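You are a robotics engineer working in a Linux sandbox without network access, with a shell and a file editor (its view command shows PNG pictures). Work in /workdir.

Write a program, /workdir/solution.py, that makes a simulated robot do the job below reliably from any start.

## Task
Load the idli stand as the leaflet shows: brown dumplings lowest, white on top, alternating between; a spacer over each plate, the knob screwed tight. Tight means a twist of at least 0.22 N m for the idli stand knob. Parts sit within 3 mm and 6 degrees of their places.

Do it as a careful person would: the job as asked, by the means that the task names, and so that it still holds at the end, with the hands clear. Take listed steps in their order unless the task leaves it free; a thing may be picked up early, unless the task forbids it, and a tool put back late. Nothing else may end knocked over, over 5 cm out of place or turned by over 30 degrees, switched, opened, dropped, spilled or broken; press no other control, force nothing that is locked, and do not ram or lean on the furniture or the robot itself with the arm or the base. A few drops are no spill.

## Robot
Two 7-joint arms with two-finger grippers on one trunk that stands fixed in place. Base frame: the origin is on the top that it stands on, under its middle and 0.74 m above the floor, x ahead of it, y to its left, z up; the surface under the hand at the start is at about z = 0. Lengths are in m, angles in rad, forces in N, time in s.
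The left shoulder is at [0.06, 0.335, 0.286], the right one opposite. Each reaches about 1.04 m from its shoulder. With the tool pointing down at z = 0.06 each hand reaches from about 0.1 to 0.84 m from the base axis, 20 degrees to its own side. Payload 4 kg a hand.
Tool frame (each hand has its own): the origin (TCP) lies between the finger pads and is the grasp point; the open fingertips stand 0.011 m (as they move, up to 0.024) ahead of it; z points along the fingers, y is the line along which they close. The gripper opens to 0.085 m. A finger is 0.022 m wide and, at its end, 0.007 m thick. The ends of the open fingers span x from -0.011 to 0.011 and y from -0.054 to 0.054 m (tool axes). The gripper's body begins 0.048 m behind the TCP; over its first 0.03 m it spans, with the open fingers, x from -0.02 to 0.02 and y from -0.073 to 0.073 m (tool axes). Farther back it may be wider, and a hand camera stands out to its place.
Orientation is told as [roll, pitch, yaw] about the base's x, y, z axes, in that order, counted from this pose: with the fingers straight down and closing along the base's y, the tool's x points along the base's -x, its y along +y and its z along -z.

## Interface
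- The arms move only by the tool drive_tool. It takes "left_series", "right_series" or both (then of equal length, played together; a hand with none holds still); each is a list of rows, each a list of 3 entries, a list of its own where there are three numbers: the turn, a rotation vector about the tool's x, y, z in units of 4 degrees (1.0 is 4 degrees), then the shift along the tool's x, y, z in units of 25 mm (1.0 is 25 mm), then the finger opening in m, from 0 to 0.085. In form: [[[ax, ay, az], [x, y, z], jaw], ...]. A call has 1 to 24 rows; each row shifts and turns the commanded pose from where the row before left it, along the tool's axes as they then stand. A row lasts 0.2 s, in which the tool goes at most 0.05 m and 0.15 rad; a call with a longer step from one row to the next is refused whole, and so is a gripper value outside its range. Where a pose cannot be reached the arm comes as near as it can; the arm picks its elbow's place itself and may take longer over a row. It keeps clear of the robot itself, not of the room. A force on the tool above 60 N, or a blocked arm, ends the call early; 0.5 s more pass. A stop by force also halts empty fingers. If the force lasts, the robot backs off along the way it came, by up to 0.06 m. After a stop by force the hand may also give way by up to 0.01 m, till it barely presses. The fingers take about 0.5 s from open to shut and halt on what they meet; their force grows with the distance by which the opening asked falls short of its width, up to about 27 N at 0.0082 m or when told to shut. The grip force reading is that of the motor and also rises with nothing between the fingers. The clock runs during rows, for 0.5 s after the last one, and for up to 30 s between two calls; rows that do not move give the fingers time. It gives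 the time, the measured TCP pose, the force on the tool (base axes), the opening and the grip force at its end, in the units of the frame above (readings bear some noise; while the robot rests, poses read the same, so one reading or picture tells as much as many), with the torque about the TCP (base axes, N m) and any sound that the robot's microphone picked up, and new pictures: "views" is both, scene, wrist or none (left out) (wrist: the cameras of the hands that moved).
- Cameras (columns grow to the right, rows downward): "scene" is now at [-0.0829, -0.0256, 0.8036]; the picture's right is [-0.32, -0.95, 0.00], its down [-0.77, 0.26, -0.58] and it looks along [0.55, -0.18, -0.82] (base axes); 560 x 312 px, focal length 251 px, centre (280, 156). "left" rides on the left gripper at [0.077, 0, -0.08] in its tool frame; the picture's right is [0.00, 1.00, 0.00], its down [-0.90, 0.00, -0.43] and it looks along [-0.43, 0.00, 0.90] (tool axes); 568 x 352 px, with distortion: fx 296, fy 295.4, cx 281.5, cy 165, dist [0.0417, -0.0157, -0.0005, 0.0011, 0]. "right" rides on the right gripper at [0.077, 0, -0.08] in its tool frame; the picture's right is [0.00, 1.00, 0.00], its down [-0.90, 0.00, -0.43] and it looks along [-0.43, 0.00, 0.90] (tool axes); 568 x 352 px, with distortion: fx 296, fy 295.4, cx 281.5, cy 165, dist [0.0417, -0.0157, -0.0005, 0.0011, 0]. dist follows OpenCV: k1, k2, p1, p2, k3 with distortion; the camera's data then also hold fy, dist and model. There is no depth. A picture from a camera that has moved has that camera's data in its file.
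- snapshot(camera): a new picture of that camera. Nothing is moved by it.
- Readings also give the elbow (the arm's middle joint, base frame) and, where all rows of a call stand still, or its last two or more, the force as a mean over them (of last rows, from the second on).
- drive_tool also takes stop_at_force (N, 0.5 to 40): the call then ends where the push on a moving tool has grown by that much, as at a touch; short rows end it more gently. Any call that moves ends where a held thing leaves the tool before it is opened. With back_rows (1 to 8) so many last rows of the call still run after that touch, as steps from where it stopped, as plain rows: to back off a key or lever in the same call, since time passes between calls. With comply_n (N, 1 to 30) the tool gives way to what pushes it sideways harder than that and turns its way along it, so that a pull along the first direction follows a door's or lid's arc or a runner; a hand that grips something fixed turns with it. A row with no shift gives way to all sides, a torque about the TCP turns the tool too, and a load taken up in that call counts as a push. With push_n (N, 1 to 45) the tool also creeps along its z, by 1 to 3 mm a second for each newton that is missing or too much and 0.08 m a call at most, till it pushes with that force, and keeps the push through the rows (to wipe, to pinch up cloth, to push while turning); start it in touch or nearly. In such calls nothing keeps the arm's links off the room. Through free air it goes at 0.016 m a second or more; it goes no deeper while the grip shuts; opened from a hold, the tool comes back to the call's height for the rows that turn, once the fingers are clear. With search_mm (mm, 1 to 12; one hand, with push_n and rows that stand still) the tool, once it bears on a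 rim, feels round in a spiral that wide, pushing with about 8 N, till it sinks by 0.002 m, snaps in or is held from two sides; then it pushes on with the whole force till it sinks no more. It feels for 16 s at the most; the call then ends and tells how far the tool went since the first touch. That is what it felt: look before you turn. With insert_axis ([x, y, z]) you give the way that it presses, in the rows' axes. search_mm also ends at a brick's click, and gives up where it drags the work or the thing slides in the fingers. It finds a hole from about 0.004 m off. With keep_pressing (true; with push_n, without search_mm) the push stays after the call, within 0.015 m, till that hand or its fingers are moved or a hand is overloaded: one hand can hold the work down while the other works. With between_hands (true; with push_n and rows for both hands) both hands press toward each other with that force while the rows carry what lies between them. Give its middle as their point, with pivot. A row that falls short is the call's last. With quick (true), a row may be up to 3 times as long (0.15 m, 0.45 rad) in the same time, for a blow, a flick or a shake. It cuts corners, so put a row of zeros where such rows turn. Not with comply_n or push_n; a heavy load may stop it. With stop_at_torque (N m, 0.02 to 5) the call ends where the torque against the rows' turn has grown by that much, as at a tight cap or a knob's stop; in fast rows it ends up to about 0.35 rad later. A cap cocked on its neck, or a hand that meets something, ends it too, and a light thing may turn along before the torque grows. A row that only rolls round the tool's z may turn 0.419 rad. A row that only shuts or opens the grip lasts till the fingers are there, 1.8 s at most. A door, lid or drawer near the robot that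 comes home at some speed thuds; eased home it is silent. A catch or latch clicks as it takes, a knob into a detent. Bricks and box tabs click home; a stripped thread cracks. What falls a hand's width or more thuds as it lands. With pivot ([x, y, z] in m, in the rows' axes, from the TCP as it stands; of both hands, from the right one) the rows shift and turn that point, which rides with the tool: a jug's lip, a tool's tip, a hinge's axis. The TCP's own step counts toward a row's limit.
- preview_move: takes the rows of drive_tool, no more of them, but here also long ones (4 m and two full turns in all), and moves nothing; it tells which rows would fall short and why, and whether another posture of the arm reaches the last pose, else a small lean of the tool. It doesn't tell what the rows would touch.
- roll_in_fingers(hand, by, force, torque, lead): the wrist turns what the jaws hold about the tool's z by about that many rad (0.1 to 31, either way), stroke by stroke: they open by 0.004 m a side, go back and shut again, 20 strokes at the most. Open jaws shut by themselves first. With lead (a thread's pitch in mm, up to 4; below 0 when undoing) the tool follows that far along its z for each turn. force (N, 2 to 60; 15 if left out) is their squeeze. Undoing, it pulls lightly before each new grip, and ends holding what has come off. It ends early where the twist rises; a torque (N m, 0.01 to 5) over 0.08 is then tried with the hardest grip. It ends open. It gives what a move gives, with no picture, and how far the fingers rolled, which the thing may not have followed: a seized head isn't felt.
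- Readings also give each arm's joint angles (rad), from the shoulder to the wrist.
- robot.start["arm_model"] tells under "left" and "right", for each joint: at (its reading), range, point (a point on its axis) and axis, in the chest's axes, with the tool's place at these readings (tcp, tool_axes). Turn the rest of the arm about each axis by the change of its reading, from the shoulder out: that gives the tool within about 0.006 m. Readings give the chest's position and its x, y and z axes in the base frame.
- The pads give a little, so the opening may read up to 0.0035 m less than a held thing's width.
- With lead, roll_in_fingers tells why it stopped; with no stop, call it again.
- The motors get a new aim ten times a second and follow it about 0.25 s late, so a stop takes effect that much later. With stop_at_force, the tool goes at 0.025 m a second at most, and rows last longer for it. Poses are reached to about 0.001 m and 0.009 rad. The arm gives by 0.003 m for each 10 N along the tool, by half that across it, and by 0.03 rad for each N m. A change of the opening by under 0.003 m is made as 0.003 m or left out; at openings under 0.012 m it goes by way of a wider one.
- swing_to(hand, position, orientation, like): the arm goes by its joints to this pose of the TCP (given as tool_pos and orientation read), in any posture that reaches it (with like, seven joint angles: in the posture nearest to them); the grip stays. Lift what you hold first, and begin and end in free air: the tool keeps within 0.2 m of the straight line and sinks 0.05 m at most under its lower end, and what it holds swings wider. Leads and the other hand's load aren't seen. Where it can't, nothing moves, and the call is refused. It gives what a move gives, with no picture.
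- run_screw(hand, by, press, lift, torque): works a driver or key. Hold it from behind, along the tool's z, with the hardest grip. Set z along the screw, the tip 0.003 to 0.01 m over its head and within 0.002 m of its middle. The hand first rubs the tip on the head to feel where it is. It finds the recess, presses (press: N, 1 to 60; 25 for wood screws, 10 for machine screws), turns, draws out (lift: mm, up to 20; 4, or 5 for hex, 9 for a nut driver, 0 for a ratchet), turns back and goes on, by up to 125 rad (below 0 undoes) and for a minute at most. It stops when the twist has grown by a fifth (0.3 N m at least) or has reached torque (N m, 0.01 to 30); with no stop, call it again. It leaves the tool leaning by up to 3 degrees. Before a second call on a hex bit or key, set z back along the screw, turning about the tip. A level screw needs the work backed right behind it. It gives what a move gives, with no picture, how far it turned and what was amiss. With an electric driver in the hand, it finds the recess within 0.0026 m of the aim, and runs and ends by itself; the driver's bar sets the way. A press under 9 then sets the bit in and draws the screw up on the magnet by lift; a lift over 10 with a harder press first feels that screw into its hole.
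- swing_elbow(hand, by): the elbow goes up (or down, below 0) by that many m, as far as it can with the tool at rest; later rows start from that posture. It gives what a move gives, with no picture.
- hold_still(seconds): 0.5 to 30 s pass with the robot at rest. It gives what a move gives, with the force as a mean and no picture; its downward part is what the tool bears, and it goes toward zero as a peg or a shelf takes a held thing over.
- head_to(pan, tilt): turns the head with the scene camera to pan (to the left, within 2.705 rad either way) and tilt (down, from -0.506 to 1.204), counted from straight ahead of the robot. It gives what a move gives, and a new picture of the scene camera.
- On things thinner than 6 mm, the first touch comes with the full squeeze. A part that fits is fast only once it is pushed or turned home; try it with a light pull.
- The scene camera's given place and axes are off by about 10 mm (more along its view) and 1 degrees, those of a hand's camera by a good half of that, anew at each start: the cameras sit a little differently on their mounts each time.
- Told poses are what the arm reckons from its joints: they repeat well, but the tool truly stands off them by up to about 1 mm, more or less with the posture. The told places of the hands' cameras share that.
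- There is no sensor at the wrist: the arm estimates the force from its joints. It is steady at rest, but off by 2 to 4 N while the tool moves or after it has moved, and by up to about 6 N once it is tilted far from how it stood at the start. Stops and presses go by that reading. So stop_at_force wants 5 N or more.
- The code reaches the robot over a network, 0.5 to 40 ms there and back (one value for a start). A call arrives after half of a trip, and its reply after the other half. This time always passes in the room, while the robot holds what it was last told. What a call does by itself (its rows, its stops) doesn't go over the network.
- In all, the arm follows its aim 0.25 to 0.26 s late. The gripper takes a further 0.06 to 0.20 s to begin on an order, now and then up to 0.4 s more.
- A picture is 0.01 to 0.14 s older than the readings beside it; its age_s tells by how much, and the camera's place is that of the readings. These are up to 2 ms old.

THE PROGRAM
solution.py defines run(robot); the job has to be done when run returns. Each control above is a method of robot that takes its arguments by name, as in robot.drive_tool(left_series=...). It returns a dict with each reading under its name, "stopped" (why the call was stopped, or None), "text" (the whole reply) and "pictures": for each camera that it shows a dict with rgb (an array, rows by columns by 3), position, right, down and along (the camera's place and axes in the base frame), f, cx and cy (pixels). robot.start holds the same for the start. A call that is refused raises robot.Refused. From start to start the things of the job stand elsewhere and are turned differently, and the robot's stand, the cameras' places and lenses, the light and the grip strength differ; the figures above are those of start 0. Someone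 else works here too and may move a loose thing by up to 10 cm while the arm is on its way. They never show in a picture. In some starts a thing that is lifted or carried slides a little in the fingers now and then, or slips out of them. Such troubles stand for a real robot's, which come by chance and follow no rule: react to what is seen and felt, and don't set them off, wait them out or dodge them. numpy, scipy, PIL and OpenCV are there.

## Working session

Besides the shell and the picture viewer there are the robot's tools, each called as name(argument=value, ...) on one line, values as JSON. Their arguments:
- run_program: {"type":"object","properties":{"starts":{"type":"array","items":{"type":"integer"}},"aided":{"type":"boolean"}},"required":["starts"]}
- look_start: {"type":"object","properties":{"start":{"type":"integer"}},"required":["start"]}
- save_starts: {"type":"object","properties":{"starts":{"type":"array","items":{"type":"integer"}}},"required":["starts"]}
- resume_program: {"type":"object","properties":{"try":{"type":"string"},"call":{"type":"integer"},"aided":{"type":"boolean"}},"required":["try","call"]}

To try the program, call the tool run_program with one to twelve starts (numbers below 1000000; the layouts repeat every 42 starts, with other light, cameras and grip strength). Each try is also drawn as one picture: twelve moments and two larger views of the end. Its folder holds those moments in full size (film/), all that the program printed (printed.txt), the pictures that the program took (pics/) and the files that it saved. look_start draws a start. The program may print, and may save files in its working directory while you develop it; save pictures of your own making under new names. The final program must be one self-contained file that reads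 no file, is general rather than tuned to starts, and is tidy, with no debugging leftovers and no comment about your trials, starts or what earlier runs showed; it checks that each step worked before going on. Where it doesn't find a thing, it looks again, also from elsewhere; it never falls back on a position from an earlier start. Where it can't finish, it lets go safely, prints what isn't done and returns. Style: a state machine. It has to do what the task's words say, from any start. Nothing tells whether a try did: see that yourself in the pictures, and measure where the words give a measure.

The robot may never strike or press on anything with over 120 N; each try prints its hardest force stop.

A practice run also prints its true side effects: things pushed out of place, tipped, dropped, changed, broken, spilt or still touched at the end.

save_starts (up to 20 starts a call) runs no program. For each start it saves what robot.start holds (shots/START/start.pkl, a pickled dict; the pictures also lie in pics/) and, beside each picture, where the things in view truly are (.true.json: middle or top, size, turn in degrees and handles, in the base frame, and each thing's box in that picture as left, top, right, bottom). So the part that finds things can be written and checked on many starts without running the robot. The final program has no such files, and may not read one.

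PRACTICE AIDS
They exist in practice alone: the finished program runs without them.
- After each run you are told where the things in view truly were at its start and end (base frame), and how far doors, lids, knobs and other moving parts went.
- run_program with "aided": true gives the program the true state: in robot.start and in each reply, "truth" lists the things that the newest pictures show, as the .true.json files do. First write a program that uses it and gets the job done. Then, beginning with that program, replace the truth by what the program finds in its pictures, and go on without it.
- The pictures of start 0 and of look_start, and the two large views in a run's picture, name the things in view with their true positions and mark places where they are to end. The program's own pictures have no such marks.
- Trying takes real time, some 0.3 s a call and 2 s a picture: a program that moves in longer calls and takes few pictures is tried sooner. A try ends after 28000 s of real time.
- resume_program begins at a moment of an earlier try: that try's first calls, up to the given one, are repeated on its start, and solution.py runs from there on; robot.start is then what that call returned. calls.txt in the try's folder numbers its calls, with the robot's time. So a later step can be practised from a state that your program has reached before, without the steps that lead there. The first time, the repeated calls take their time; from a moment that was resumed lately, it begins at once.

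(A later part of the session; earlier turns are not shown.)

View /workdir/dev/m1.png

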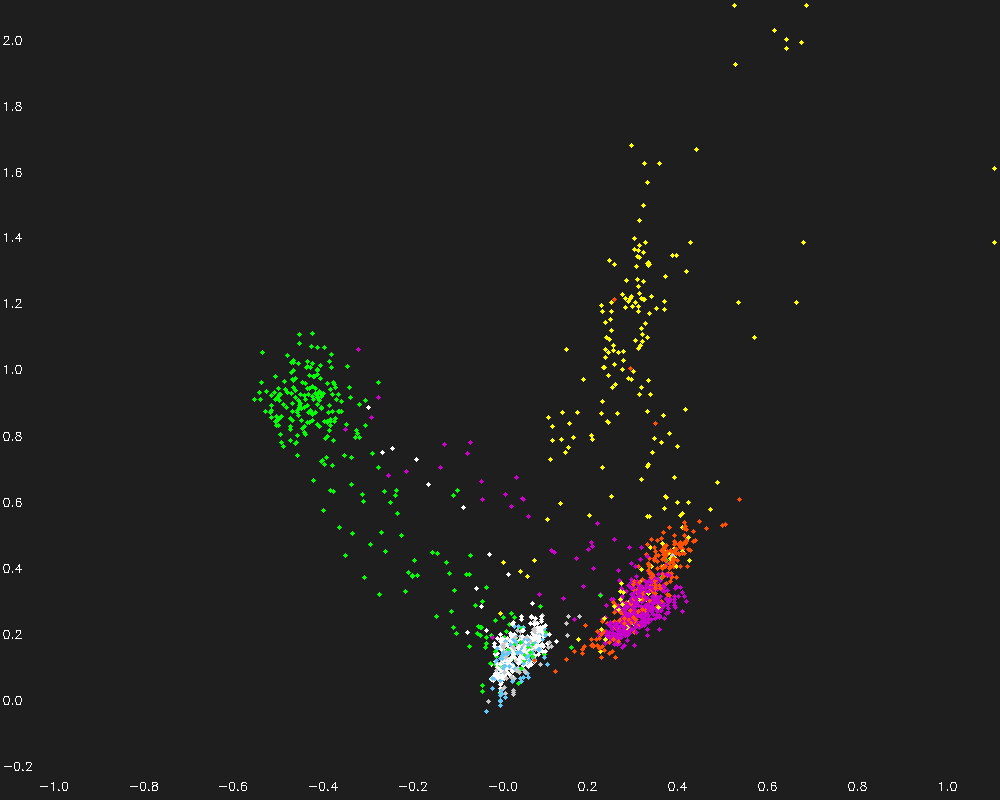

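```bash
cd /workdir; ls; ls dev runs; cat dev/lib1.py; cat solution.py | head -120
```

```text
dev
pics
runs
shots
solution.py
start0
dev:
col.py
crop.py
lib0.py
lib1.py
m1.png
m2.png
meas.py
meas2.py
mont.py
tab.py
top.py
tri.py
x0.pkl

runs:
002_start1
004_start1
005_start0
006_start22
007_start22
008_start22
009_start0
010_start0
import numpy as np, cv2, json, pickle
from scipy.spatial.transform import Rotation as Rot
R0=np.diag([-1.,1.,-1.])
def Rof(rpy): return Rot.from_euler('xyz',rpy).as_matrix()@R0
def rpy_of(R): return Rot.from_matrix(R@R0).as_euler('xyz')
def U(a): return np.array([np.cos(a),np.sin(a),0])
Z=np.array([0,0,1.])
class Bot:
    def __init__(s,robot):
        s.r=robot; s.st=robot.start; s.jaw={h:s.st[h+'_width'] if s.st[h+'_grasp_force']<3 else 0 for h in('left','right')}
        s.jaw={h:min(v,0.085) for h,v in s.jaw.items()}
        s.cmd={h:s.pose(h) for h in s.jaw}; s.pics={}
    def pose(s,h): return np.array(s.st[h+'_tool_pos'],float),Rof(s.st[h+'_orientation'])
    def rows(s,p0,Ra,p1,Rb,jaw,step=0.04,ang=0.12):
        rv=Rot.from_matrix(Ra.T@Rb).as_rotvec()
        n=max(1,int(np.ceil(max(np.linalg.norm(p1-p0)/step,np.linalg.norm(rv)/ang))))
        out=[];R=Ra
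        for i in range(n):
            d=R.T@((p1-p0)/n)
            out.append([list(map(float,np.degrees(rv/n)/4)),list(map(float,d/0.025)),float(jaw)])
            R=R@Rot.from_rotvec(rv/n).as_matrix()
        return out
    def rep(s,h,tag):
        q,Rq=s.pose(h); p,R=s.cmd[h]
        snd=[l for l in s.st['text'].split('\n') if 'sound' in l or 'hear' in l]
        print(f"{tag:8s}",h[0],q,'e',np.round(1000*(q-p),1),round(Rot.from_matrix(R.T@Rq).magnitude(),3),'F',s.st[h+'_ft_force'],'T',s.st[h+'_wrist_torque'],'w',s.st[h+'_width'],s.st[h+'_grasp_force'],'t',s.st['t'],s.st['stopped'] or '',snd or '')
    def go(s,h,p=None,R=None,jaw=None,step=0.04,ang=0.12,tag='go',still=0,**kw):
        if jaw is not None: s.jaw[h]=jaw
        p0,Ra=s.cmd[h]
        if R is None: R=Ra
        if p is None: p=p0
        p=np.array(p,float)
        rows=s.rows(p0,Ra,p,R,s.jaw[h],step,ang)+[[[0,0,0],[0,0,0],s.jaw[h]]]*still
        while rows:
            s.st=s.r.drive_tool(**{h+'_series':rows[:24]},**kw); rows=rows[24:]
            if s.st['stopped']: break
        s.cmd[h]=(p,R)
        if tag: s.rep(h,tag)
        if s.st['stopped'] or np.linalg.norm(s.pose(h)[0]-p)>0.004: s.cmd[h]=s.pose(h)
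        return s.st
    def swing(s,h,p,R,like=None):
        kw={} if like is None else {'like':list(map(float,like))}
        s.st=s.r.swing_to(hand=h,position=list(map(float,p)),orientation=list(map(float,rpy_of(R))),**kw); s.cmd[h]=(np.array(p,float),R); s.rep(h,'swing')
    def snap(s,name,h):
        r=s.r.snapshot(camera=h); s.pics[name]=dict(r['pictures'][h],pose=s.pose(h) if h!='scene' else None,truth=r.get('truth'))
        cv2.imwrite(name+'.png',r['pictures'][h]['rgb'][:,:,::-1]); pickle.dump(s.pics,open('pics.pkl','wb'))
        return r.get('truth')
def near(tr,name,xy):
    c=[t for t in tr if name in t['name']]
    return min(c,key=lambda t:np.hypot(t['centre'][0]-xy[0],t['centre'][1]-xy[1]))
import numpy as np, cv2, json, pickle
from scipy.spatial.transform import Rotation as Rot
R0=np.diag([-1.,1.,-1.])
def Rof(rpy): return Rot.from_euler('xyz',rpy).as_matrix()@R0
def rpy_of(R): return Rot.from_matrix(R@R0).as_euler('xyz')
def U(a): return np.array([np.cos(a),np.sin(a),0])
Z=np.array([0,0,1.])
class Bot:
    def __init__(s,robot):
        s.r=robot; s.st=robot.start; s.jaw={h:s.st[h+'_width'] if s.st[h+'_grasp_force']<3 else 0 for h in('left','right')}
        s.jaw={h:min(v,0.085) for h,v in s.jaw.items()}
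        s.cmd={h:s.pose(h) for h in s.jaw}; s.pics={}
    def pose(s,h): return np.array(s.st[h+'_tool_pos'],float),Rof(s.st[h+'_orientation'])
    def rows(s,p0,Ra,p1,Rb,jaw,step=0.04,ang=0.12):
        rv=Rot.from_matrix(Ra.T@Rb).as_rotvec()
        n=max(1,int(np.ceil(max(np.linalg.norm(p1-p0)/step,np.linalg.norm(rv)/ang))))
        out=[];R=Ra
        for i in range(n):
            d=R.T@((p1-p0)/n)
            out.append([list(map(float,np.degrees(rv/n)/4)),list(map(float,d/0.025)),float(jaw)])
            R=R@Rot.from_rotvec(rv/n).as_matrix()
        return out
    def rep(s,h,tag):
        q,Rq=s.pose(h); p,R=s.cmd[h]
        snd=[l for l in s.st['text'].split('\n') if 'sound' in l or 'hear' in l]
        print(f"{tag:8s}",h[0],q,'e',np.round(1000*(q-p),1),round(Rot.from_matrix(R.T@Rq).magnitude(),3),'F',s.st[h+'_ft_force'],'T',s.st[h+'_wrist_torque'],'w',s.st[h+'_width'],s.st[h+'_grasp_force'],'t',s.st['t'],s.st['stopped'] or '',snd or '')
    def go(s,h,p=None,R=None,jaw=None,step=0.04,ang=0.12,tag='go',still=0,**kw):
        if jaw is not None: s.jaw[h]=jaw
        p0,Ra=s.cmd[h]
        if R is None: R=Ra
        if p is None: p=p0
        p=np.array(p,float)
        rows=s.rows(p0,Ra,p,R,s.jaw[h],step,ang)+[[[0,0,0],[0,0,0],s.jaw[h]]]*still
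        while rows:
            s.st=s.r.drive_tool(**{h+'_series':rows[:24]},**kw); rows=rows[24:]
            if s.st['stopped']: break
        s.cmd[h]=(p,R)
        if tag: s.rep(h,tag)
        if s.st['stopped'] or np.linalg.norm(s.pose(h)[0]-p)>0.004: s.cmd[h]=s.pose(h)
        return s.st
    def swing(s,h,p,R,like=None):
        kw={} if like is None else {'like':list(map(float,like))}
        s.st=s.r.swing_to(hand=h,position=list(map(float,p)),orientation=list(map(float,rpy_of(R))),**kw); s.cmd[h]=(np.array(p,float),R); s.rep(h,'swing')
    def snap(s,name,h):
        r=s.r.snapshot(camera=h); s.pics[name]=dict(r['pictures'][h],pose=s.pose(h) if h!='scene' else None,truth=r.get('truth'))
        cv2.imwrite(name+'.png',r['pictures'][h]['rgb'][:,:,::-1]); pickle.dump(s.pics,open('pics.pkl','wb'))
        return r.get('truth')
def near(tr,name,xy):
    c=[t for t in tr if name in t['name']]
    return min(c,key=lambda t:np.hypot(t['centre'][0]-xy[0],t['centre'][1]-xy[1]))
def short(t): return (t['name'][-6:],t['centre'],t['tilt'],t['yaw'])
def run(robot):
    b=Bot(robot); h='left'
    b.go('right',[0.35,-0.35,0.32],tag='')
    th=np.radians(40); a=-0.5; R=Rof([0,th,a+np.pi]); off=-0.0064*U(a)
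    P=np.array([0.756,0.053,0]); S=np.array([0.545,-0.067,0])
    b.go(h,[0.5,0.1,0.33],tag='')
    b.swing(h,P+off+0.3*Z,R,like=[0.4,0.5,0,1.4,0,0.6,0])
    b.go(h,P+off+0.07*Z,jaw=0.04,tag='')
    b.go(h,P+off+0.0395*Z,step=0.01,stop_at_force=8,tag='')
    b.go(h,jaw=0,tag='')
    b.go(h,P+off+0.24*Z,tag='')
    b.go(h,S+off+0.24*Z,tag='')
    rng=np.random.default_rng(0); log=[]
    def rec(tag): log.append((tag,b.cmd[h][0].copy(),b.pose(h)[0],b.st['left_joint angles'],b.st['left_orientation']))
    C=S+off+0.24*Z
    for i in range(40):
        b.go(h,C+np.r_[rng.uniform(-.003,.003,2),0],tag=''); rec('r')
        if i%4==0: b.go(h,still=5,tag=''); rec('s')
    for ax in (0,1):
        for i in range(25):
            b.go(h,C+np.eye(3)[ax]*0.0002*i,tag=''); rec('ramp%d'%ax)
    for k in range(2):
        b.go(h,C+0.04*Z+np.r_[rng.uniform(-.003,.003,2),0],tag='',still=3); rec('top')
        for i in range(12):
            b.go(h,b.cmd[h][0]-0.005*Z,step=0.003,tag=''); rec('down')
    pickle.dump(log,open('log.pkl','wb'))
    for k,(dx,dy) in enumerate([(1,0),(2,0),(0,2),(-2,-2)]):
        t=b.snap('x',h); S=np.array(near(t,'foot',S)['centre'])*[1,1,0]
        T=S+off+np.array([dx,dy,0])/1000
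        b.go(h,T+0.206*Z,step=0.01,still=2,tag='')
        for j in range(3):
            b.go(h,np.r_[b.cmd[h][0][:2],0.18],step=0.003,stop_at_force=5,tag='')
            if not b.st['stopped']: break
            b.rep(h,'touch')
            b.go(h,still=2,push_n=8,search_mm=4,insert_axis=list(map(float,R.T@-Z)),tag='search'); b.cmd[h]=b.pose(h)
            print([l for l in b.st['text'].split('\n') if not l.startswith(('left_','right_','chest','head','t:'))])
            if b.pose(h)[0][2]<0.18: break
        t=b.snap(f'i{k}',h); print('    ',short(near(t,'plate',S)),short(near(t,'foot',S)))
        b.go(h,np.r_[b.cmd[h][0][:2],0.208],step=0.005,tag='')
```

```bash
cd /workdir; cat shots/0/pics/000_scene.true.json | head -120; ls shots/0/pics; cat dev/meas.py; cat dev/top.py; cat dev/mont.py; cat dev/crop.py
```

```text
{"time_s": 0.0, "things": [{"name": "idli stand foot", "centre": [0.545, -0.067, 0.081], "size": [0.124, 0.124, 0.163], "yaw": 88.0, "tilt": 0, "foot_top_z": [0.0, 0.163], "box": [233, 118, 264, 159]}, {"name": "idli plate", "centre": [0.756, 0.053, 0.013], "size": [0.16, 0.16, 0.026], "yaw": -174.0, "tilt": 0, "foot_top_z": [0.0, 0.026], "box": [192, 102, 230, 130]}, {"name": "brass spacer", "centre": [0.355, 0.172, 0.009], "size": [0.022, 0.021, 0.018], "yaw": -137.0, "tilt": 0, "foot_top_z": [0.0, 0.018], "box": [189, 200, 197, 208]}, {"name": "ragi dumpling", "centre": [0.377, -0.033, 0.021], "size": [0.037, 0.037, 0.033], "yaw": -177.0, "tilt": 0, "foot_top_z": [0.004, 0.037], "box": [245, 177, 255, 187]}, {"name": "ragi dumpling", "centre": [0.313, -0.104, 0.021], "size": [0.037, 0.037, 0.033], "yaw": -140.0, "tilt": 0, "foot_top_z": [0.004, 0.037], "box": [269, 187, 279, 197]}, {"name": "ragi dumpling", "centre": [0.248, -0.176, 0.021], "size":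 [0.037, 0.037, 0.033], "yaw": -103.0, "tilt": 0, "foot_top_z": [0.004, 0.037], "box": [294, 197, 305, 208]}, {"name": "ragi dumpling", "centre": [0.174, -0.043, 0.021], "size": [0.037, 0.037, 0.033], "yaw": -66.0, "tilt": 0, "foot_top_z": [0.004, 0.037], "box": [262, 229, 274, 241]}, {"name": "idli plate", "centre": [0.763, -0.164, 0.013], "size": [0.16, 0.16, 0.026], "yaw": -167.0, "tilt": 0, "foot_top_z": [0.0, 0.026], "box": [241, 92, 276, 117]}, {"name": "brass spacer", "centre": [0.411, 0.104, 0.009], "size": [0.022, 0.021, 0.018], "yaw": 79.0, "tilt": 0, "foot_top_z": [0.0, 0.018], "box": [207, 181, 215, 189]}, {"name": "ragi dumpling", "centre": [0.384, -0.169, 0.021], "size": [0.037, 0.037, 0.033], "yaw": -29.0, "tilt": 0, "foot_top_z": [0.004, 0.037], "box": [280, 166, 290, 175]}, {"name": "rice dumpling", "centre": [0.309, -0.036, 0.021], "size": [0.037, 0.037, 0.033], "yaw": 8.0, "tilt": 0, "foot_top_z": [0.004, 0.037], "box": [250, 193, 261, 203]}, {"name": "ragi dumpling", "centre": [0.245, -0.108, 0.021], "size": [0.037, 0.037, 0.033], "yaw": 45.0, "tilt": 0, "foot_top_z": [0.004, 0.037], "box": [275, 203, 286, 214]}, {"name": "rice dumpling", "centre": [0.18, -0.179, 0.021], "size": [0.037, 0.037, 0.033], "yaw": 82.0, "tilt": 0, "foot_top_z": [0.004, 0.037], "box": [302, 215, 313, 226]}, {"name": "idli plate", "centre": [1.014, -0.105, 0.013], "size": [0.16, 0.16, 0.026], "yaw": 60.0, "tilt": 0, "foot_top_z": [0.0, 0.026], "box": [219, 64, 251, 84]}, {"name": "brass spacer", "centre": [0.567, 0.205, 0.009], "size": [0.022, 0.021, 0.018], "yaw": -15.0, "tilt": 0, "foot_top_z": [0.0, 0.018], "box": [175, 155, 183, 162]}, {"name": "rice dumpling", "centre": [0.381, -0.101, 0.021], "size": [0.037, 0.037, 0.033], "yaw": 119.0, "tilt": 0, "foot_top_z": [0.004,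 0.037], "box": [263, 171, 273, 181]}]}000_left.json
000_left.png
000_left.true.json
000_right.json
000_right.png
000_right.true.json
000_scene.json
000_scene.png
000_scene.true.json
import pickle, numpy as np, cv2, sys
from scipy.spatial.transform import Rotation as Rot
from scipy.optimize import least_squares
sys.path.insert(0,'dev')
from crop import *
P=pickle.load(open('runs/005_start0/pics.pkl','rb'))
def cam(p,c):
    R=np.array([p['right'],p['down'],p['along']]).T
    return R@Rot.from_rotvec(c[:3]).as_matrix(), p['position']+R@c[3:6]
def proj(p,X,c):
    R,o=cam(p,c); q=(np.atleast_2d(X)-o)@R
    x,y=q[:,0]/q[:,2],q[:,1]/q[:,2]; k1,k2,p1,p2,k3=p['dist']; r2=x*x+y*y; g=1+k1*r2+k2*r2*r2
    return np.c_[p['f']*(x*g+2*p1*x*y+p2*(r2+2*x*x))+p['cx'],p['fy']*(y*g+p1*(r2+2*y*y)+2*p2*x*y)+p['cy']]
def dots(p):
    g=cv2.cvtColor(p['rgb'],cv2.COLOR_RGB2GRAY)
    bg=cv2.morphologyEx(g,cv2.MORPH_CLOSE,np.ones((21,21),np.uint8)).astype(float)
    d=1-g/np.maximum(bg,1)
    n,l,st,ce=cv2.connectedComponentsWithStats(((d>0.3)&(bg>130)).astype(np.uint8))
    out=[]
    for i in range(1,n):
        if 3<=st[i,4]<400:
            ys,xs=np.nonzero(l==i); w=d[ys,xs]-0.3+1e-3
            out.append([(xs*w).sum()/w.sum(),(ys*w).sum()/w.sum(),st[i,4]])
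    return np.array(out)
def model(x,y,yaw,r1,r2,w,z,zh):
    pts=[]
    for k in range(4):
        a=yaw+k*np.pi/2; u=np.array([np.cos(a),np.sin(a)]); v=np.array([-u[1],u[0]])
        for q in (r1*u,r2*u+w*v,r2*u-w*v): pts.append([x+q[0],y+q[1],z])
    pts.append([x,y,zh]); return np.array(pts)
names=['plate_top','plate_obl','plate_side','rod_top','rod_top2','rod_side']
D={n:dots(P[n]) for n in names}
x0=np.r_[np.zeros(6),0.756,0.053,np.radians(6),0.763,-0.164,np.radians(13),0.054,0.066,0.007,0.012,0.026]
def res(x,pairs):
    r=[]
    for n,k,i,uv in pairs: r+=list(proj(P[n],model(*x[6+3*k:9+3*k],*x[12:])[i],x[:6])[0]-uv)
    return np.r_[r,(x[[6,7,9,10]]-x0[[6,7,9,10]])/0.001,(x[16]-0.026)/0.001]
x=x0.copy()
for th in (14,10,5,3,2):
    pairs=[]
    for n in names:
        for k in (0,1):
            uv=proj(P[n],model(*x[6+3*k:9+3*k],*x[12:]),x[:6])
            dd=np.linalg.norm(uv[:,None]-D[n][None,:,:2],axis=2)
            for i in range(13):
                j=dd[i].argmin()
                if dd[i,j]<th and dd[:,j].argmin()==i: pairs.append((n,k,i,D[n][j,:2]))
    s=least_squares(res,x,args=(pairs,),loss='soft_l1',f_scale=0.5,x_scale=0.01); x=s.x
    print(th,len(pairs),np.sqrt(np.mean(s.fun**2)).round(3),np.degrees(x[:3]).round(2),(1000*x[3:6]).round(1),x[6:12].round(4),(1000*x[12:]).round(2))
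pickle.dump(x,open('dev/x0.pkl','wb'))
def back(n,uv,z=None,c=x[:6]):
    p=P[n]; R,o=cam(p,c)
    K=np.array([[p['f'],0,p['cx']],[0,p['fy'],p['cy']],[0,0,1]])
    q=cv2.undistortPoints(np.array(uv,float).reshape(-1,1,2),K,p['dist']).reshape(-1,2)
    d=np.c_[q,np.ones(len(q))]@R.T
    if z is None: return o,d
    return o+d*((z-o[2])/d[:,2])[:,None]
def circ(c,r,z,n=120):
    a=np.linspace(0,2*np.pi,n); return np.c_[c[0]+r*np.cos(a),c[1]+r*np.sin(a),np.full(n,z)]
if __name__=='__main__':
    zp,zh=x[15],x[16]
    print('hub',np.linalg.norm(np.diff(back('plate_top',[[253.3,197],[297.3,197]],zh),axis=0)),'hole',np.linalg.norm(np.diff(back('plate_top',[[266.5,199.5],[284.3,199.5]],zh),axis=0)))
    im=P['plate_top']['rgb'][:,:,::-1].copy(); im=cv2.resize(im,None,fx=3,fy=3,interpolation=cv2.INTER_CUBIC)
    def dr(X,col=(0,0,255)):
        for u,v in proj(P['plate_top'],X,x[:6]): cv2.circle(im,(int(3*u+1.5),int(3*v+1.5)),1,col,-1)
    dr(circ(x[6:8],0.08,zp)); dr(circ(x[6:8],0.011,zh,30)); dr(circ(x[6:8],0.011,zp,30)); dr(circ(x[6:8],0.0045,zh,20))
    for k in range(4):
        a=x[8]+np.pi/4+k*np.pi/2; dr(circ(x[6:8]+0.045*np.array([np.cos(a),np.sin(a)]),0.025,zp,60))
    cv2.imwrite('dev/m1.png',im[:950,300:1400])
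import pickle,numpy as np,cv2,sys
sys.path.insert(0,'/workdir/dev')
from mont import mont
def top(p,z=0,res=0.004,x0=-0.3,x1=1.4,y0=-0.95,y1=0.95):
    X,Y=np.meshgrid(np.arange(x1,x0,-res),np.arange(y1,y0,-res),indexing='ij')
    q=(np.stack([X,Y,np.full_like(X,z)],-1)-p['position'])@np.array([p['right'],p['down'],p['along']]).T
    u=p['f']*q[...,0]/np.maximum(q[...,2],1e-3)+p['cx']; v=p['f']*q[...,1]/np.maximum(q[...,2],1e-3)+p['cy']
    im=cv2.remap(p['rgb'][:,:,::-1].copy(),u.astype('f'),v.astype('f'),cv2.INTER_LINEAR)
    for x in np.arange(-0.2,1.4,0.2):
        for y in np.arange(-0.8,0.9,0.2): cv2.drawMarker(im,(int((y1-y)/res),int((x1-x)/res)),(255,255,0) if abs(x)+abs(y)>0.01 else (0,0,255),cv2.MARKER_CROSS,5)
    return im
if __name__=='__main__':
    S=[0,1,10,11,20,27]
    mont([top(pickle.load(open(f'shots/{s}/start.pkl','rb'))['pictures']['scene']) for s in S],3,'dev/m1.png',1,S)
import sys, cv2, numpy as np
def mont(paths, cols, out, scale=1.0, labels=None):
    ims=[]
    for i,p in enumerate(paths):
        im=cv2.imread(p) if isinstance(p,str) else p
        if scale!=1: im=cv2.resize(im,None,fx=scale,fy=scale,interpolation=cv2.INTER_CUBIC)
        im=im.copy()
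        cv2.putText(im,str(labels[i] if labels else i),(4,16),cv2.FONT_HERSHEY_SIMPLEX,0.55,(0,255,255),2)
        ims.append(im)
    h=max(i.shape[0] for i in ims); w=max(i.shape[1] for i in ims)
    rows=(len(ims)+cols-1)//cols
    M=np.zeros((rows*h,cols*w,3),np.uint8)
    for k,im in enumerate(ims):
        M[k//cols*h:k//cols*h+im.shape[0],k%cols*w:k%cols*w+im.shape[1]]=im
    cv2.imwrite(out,M)
if __name__=='__main__':
    out,cols,scale=sys.argv[1],int(sys.argv[2]),float(sys.argv[3])
    ps=sys.argv[4:]
    mont(ps,cols,out,scale,[p.split('/')[1][:14]+' '+p.split('/')[-1][:-4] for p in ps])
import cv2, sys
sys.path.insert(0,'/workdir/dev')
from mont import mont
def crop(p,x,y,w,h,s,gain=1.0):
    im=cv2.imread(p) if isinstance(p,str) else p
    im=cv2.copyMakeBorder(im,200,200,200,200,cv2.BORDER_CONSTANT)
    c=im[y+200:y+200+h,x+200:x+200+w]
    c=cv2.resize(cv2.convertScaleAbs(c,alpha=gain),None,fx=s,fy=s,interpolation=cv2.INTER_CUBIC)
    for u in range((x+9)//10*10,x+w,10):
        X=int((u-x+0.5)*s); cv2.line(c,(X,c.shape[0]-6),(X,c.shape[0]),(0,255,255),1)
        if u%20==0: cv2.putText(c,str(u),(X-12,c.shape[0]-8),0,0.35,(0,255,255),1)
    for v in range((y+9)//10*10,y+h,10):
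        Y=int((v-y+0.5)*s); cv2.line(c,(0,Y),(6,Y),(0,255,255),1)
        if v%20==0: cv2.putText(c,str(v),(8,Y+4),0,0.35,(0,255,255),1)
    return c
```

View /workdir/start0/pics/000_scene.png

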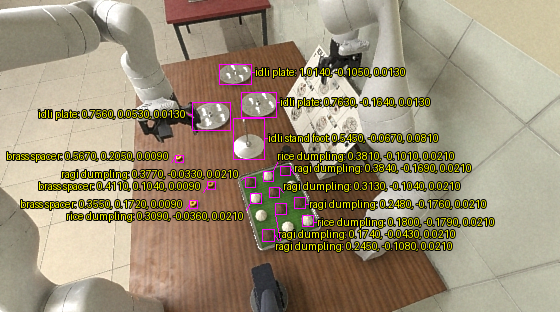

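```bash
cd /workdir; python3 dev/mont.py dev/m1.png 3 1 shots/1/pics/000_scene.png shots/2/pics/000_scene.png shots/3/pics/000_scene.png shots/4/pics/000_scene.png shots/5/pics/000_scene.png shots/6/pics/000_scene.png shots/10/pics/000_scene.png shots/11/pics/000_scene.png shots/20/pics/000_scene.png shots/22/pics/000_scene.png shots/27/pics/000_scene.png shots/29/pics/000_scene.png; ls runs/005_start0; python3 dev/mont.py dev/m2.png 3 1 runs/005_start0/*.png; cat dev/tab.py
```

```text
calls.txt
dump_side.png
dump_top.png
film
film.png
knob_side.png
knob_top.png
pics
pics.pkl
plate_obl.png
plate_side.png
plate_top.png
plate_top2.png
printed.txt
rod_side.png
rod_side2.png
rod_top.png
rod_top2.png
solution.py
spacer_side.png
spacer_top.png
tray.png
import json,glob,pickle,collections
for s in range(30):
    th={}
    for c in ('scene','left','right'):
        for t in json.load(open(f'shots/{s}/pics/000_{c}.true.json'))['things']:
            th[(t['name'],tuple(t['centre']))]=t
    d=collections.defaultdict(list)
    for (n,c),t in th.items(): d[n].append(c[:2])
    st=pickle.load(open(f'shots/{s}/start.pkl','rb'))
    print(s,'L',st['left_tool_pos'],'R',st['right_tool_pos'], 'chest', st['chest position'])
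    for n in sorted(d):
        if 'dumpling' in n: 
            xs=[c[0] for c in d[n]]; ys=[c[1] for c in d[n]]
            print('    ',n,len(d[n]),(min(xs),max(xs)),(min(ys),max(ys)))
        else: print('    ',n,d[n], set(tuple(t['size']) for (m,c),t in th.items() if m==n))
```

View /workdir/dev/m1.png

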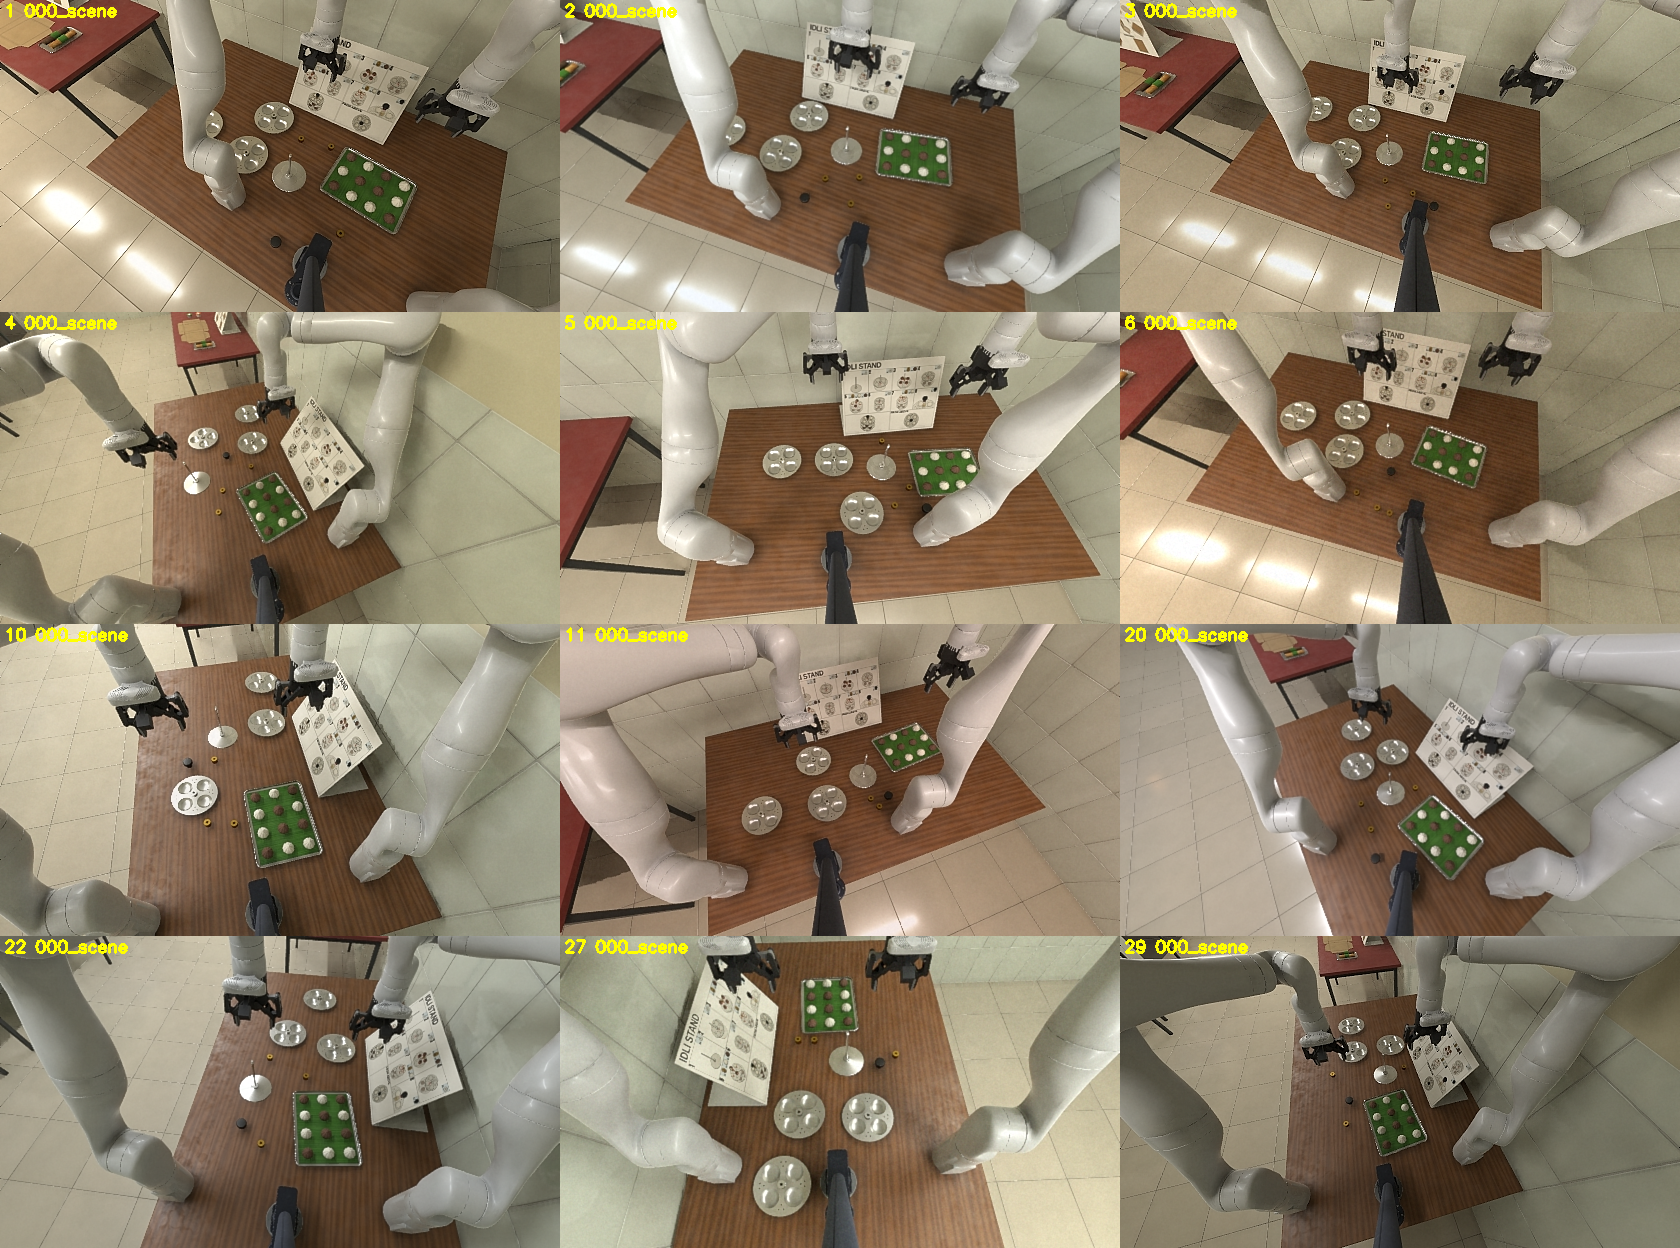

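View /workdir/dev/m2.png

```text
read_image /workdir/dev/m2.png failed: ret.returncode=1, ret.stderr=b'convert: the picture is 3840x6000 pixels; each side may be at most 4096\n'
```

```bash
cd /workdir; python3 - <<'E'
import pickle,numpy as np
np.set_printoptions(precision=4,suppress=True,linewidth=200)
st=pickle.load(open('shots/0/start.pkl','rb'))
print(st.keys())
for h in ('left','right'):
    m=st['arm_model'][h]
    print(h,type(m))
    if isinstance(m,dict):
        for k,v in m.items():
            if isinstance(v,list) and isinstance(v[0],dict):
                for j in v: print('  ',j)
            else: print('  ',k,v)
    else:
        for j in m: print(j)
for s in range(0,30,4):
    st=pickle.load(open(f'shots/{s}/start.pkl','rb'))
    p=st['pictures']
    print(s,st['chest position'],st['head pan, tilt'],[ (k,p[k]['rgb'].shape,round(p[k]['f'],1),p[k]['cx'],p[k]['cy']) for k in p], p['scene']['position'])
E
```

```text
dict_keys(['stopped', 'text', 't', 'left_tool_pos', 'left_orientation', 'left_ft_force', 'left_wrist_torque', 'left_width', 'left_grasp_force', 'left_joint angles', 'left_elbow', 'right_tool_pos', 'right_orientation', 'right_ft_force', 'right_wrist_torque', 'right_width', 'right_grasp_force', 'right_joint angles', 'right_elbow', 'chest position', 'chest axes', 'head pan, tilt', 'pictures', 'arm_model'])
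left <class 'dict'>
   at [0.06458, 0.38851, -0.59114, 1.58214, 0.2248, 1.24075, 2.44695]
   range [[-3.05433, 3.05433], [-2.19911, 2.19911], [-3.05433, 3.05433], [0.03491, 2.53073], [-3.05433, 3.05433], [-2.04204, 2.04204], [-3.05433, 3.05433]]
   point [[0.06, 0.33, -0.1283], [0.0603, 0.3354, 0.0], [0.1403, 0.3366, 0.1947], [0.2162, 0.3264, 0.3908], [0.364, 0.1951, 0.3244], [0.4409, 0.1309, 0.29], [0.4406, 0.1308, 0.1226]]
   axis [[0.0, 0.0, -1.0], [0.0644, 0.9979, 0.0], [0.3779, -0.0244, 0.9255], [0.5682, 0.7954, -0.2111], [0.7267, -0.6053, -0.3249], [0.64, 0.7684, -0.0003], [-0.0008, 0.0003, -1.0]]
   slides [False, False, False, False, False, False, False]
   tcp [0.4405, 0.1309, -0.0195]
   tool_axes [[-1.0, -0.0002, 0.0008], [-0.0002, 1.0, 0.0003], [-0.0008, 0.0003, -1.0]]
right <class 'dict'>
   at [0.38135, 0.59167, 0.91926, 1.43867, -0.47403, 1.34286, -2.5796]
   range [[-3.05433, 3.05433], [-2.19911, 2.19911], [-3.05433, 3.05433], [0.03491, 2.53073], [-3.05433, 3.05433], [-2.04204, 2.04204], [-3.05433, 3.05433]]
   point [[0.06, -0.33, -0.1283], [0.062, -0.335, 0.0], [0.1733, -0.2972, 0.1747], [0.2846, -0.2484, 0.3465], [0.459, -0.3513, 0.2965], [0.5465, -0.4061, 0.2726], [0.5467, -0.4058, 0.1052]]
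   axis [[0.0, 0.0, 1.0], [-0.3721, 0.9282, 0.0], [-0.5177, -0.2076, -0.83], [0.3869, 0.8085, -0.4435], [-0.8247, 0.5185, 0.2259], [0.5325, 0.8464, 0.0014], [-0.0009, -0.0011, 1.0]]
   slides [False, False, False, False, False, False, False]
   tcp [0.5468, -0.4056, -0.0369]
   tool_axes [[-1.0, -0.0003, -0.0009], [-0.0003, 1.0, 0.0011], [0.0009, 0.0011, -1.0]]
0 [-0.0001, -0.0, 0.2858] [-0.321, 0.953] [('scene', (312, 560, 3), 251.4, 280.0, 156.0), ('right', (352, 568, 3), 296.0, 281.5, 165.0), ('left', (352, 568, 3), 296.0, 281.5, 165.0)] [-0.0829 -0.0256  0.8036]
4 [0.0, 0.0, 0.2856] [-0.356, 0.955] [('scene', (312, 560, 3), 193.2, 280.0, 156.0), ('right', (352, 568, 3), 296.0, 281.5, 165.0), ('left', (352, 568, 3), 296.0, 281.5, 165.0)] [-0.084  -0.0283  0.8034]
8 [-0.0001, 0.0, 0.2858] [0.321, 1.11] [('scene', (312, 560, 3), 193.7, 280.0, 156.0), ('right', (352, 568, 3), 296.0, 281.5, 165.0), ('left', (352, 568, 3), 296.0, 281.5, 165.0)] [-0.0944  0.0218  0.7917]
12 [-0.0, 0.0, 0.2859] [-0.223, 1.061] [('scene', (312, 560, 3), 230.1, 280.0, 156.0), ('right', (352, 568, 3), 296.0, 281.5, 165.0), ('left', (352, 568, 3), 296.0, 281.5, 165.0)] [-0.0888 -0.0163  0.7952]
16 [-0.0, -0.0001, 0.2858] [-0.024, 1.004] [('scene', (312, 560, 3), 243.3, 280.0, 156.0), ('right', (352, 568, 3), 296.0, 281.5, 165.0), ('left', (352, 568, 3), 296.0, 281.5, 165.0)] [-0.0825 -0.0019  0.7996]
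20 [-0.0, -0.0, 0.2859] [0.195, 1.03] [('scene', (312, 560, 3), 195.0, 280.0, 156.0), ('right', (352, 568, 3), 296.0, 281.5, 165.0), ('left', (352, 568, 3), 296.0, 281.5, 165.0)] [-0.0859  0.0147  0.7975]
24 [0.0, 0.0001, 0.2858] [0.604, 1.011] [('scene', (312, 560, 3), 210.0, 280.0, 156.0), ('right', (352, 568, 3), 296.0, 281.5, 165.0), ('left', (352, 568, 3), 296.0, 281.5, 165.0)] [-0.0967  0.0437  0.799 ]
28 [-0.0, -0.0001, 0.2857] [0.265, 1.082] [('scene', (312, 560, 3), 223.1, 280.0, 156.0), ('right', (352, 568, 3), 296.0, 281.5, 165.0), ('left', (352, 568, 3), 296.0, 281.5, 165.0)] [-0.091   0.0187  0.7938]
```

```bash
cd /workdir; R=runs/005_start0; python3 dev/mont.py dev/m2.png 3 1 $R/dump_side.png $R/dump_top.png $R/knob_top.png $R/knob_side.png $R/plate_obl.png $R/plate_top.png $R/rod_side.png $R/rod_top.png $R/rod_top2.png $R/spacer_side.png $R/spacer_top.png $R/tray.png
```

```text
(no output)
```

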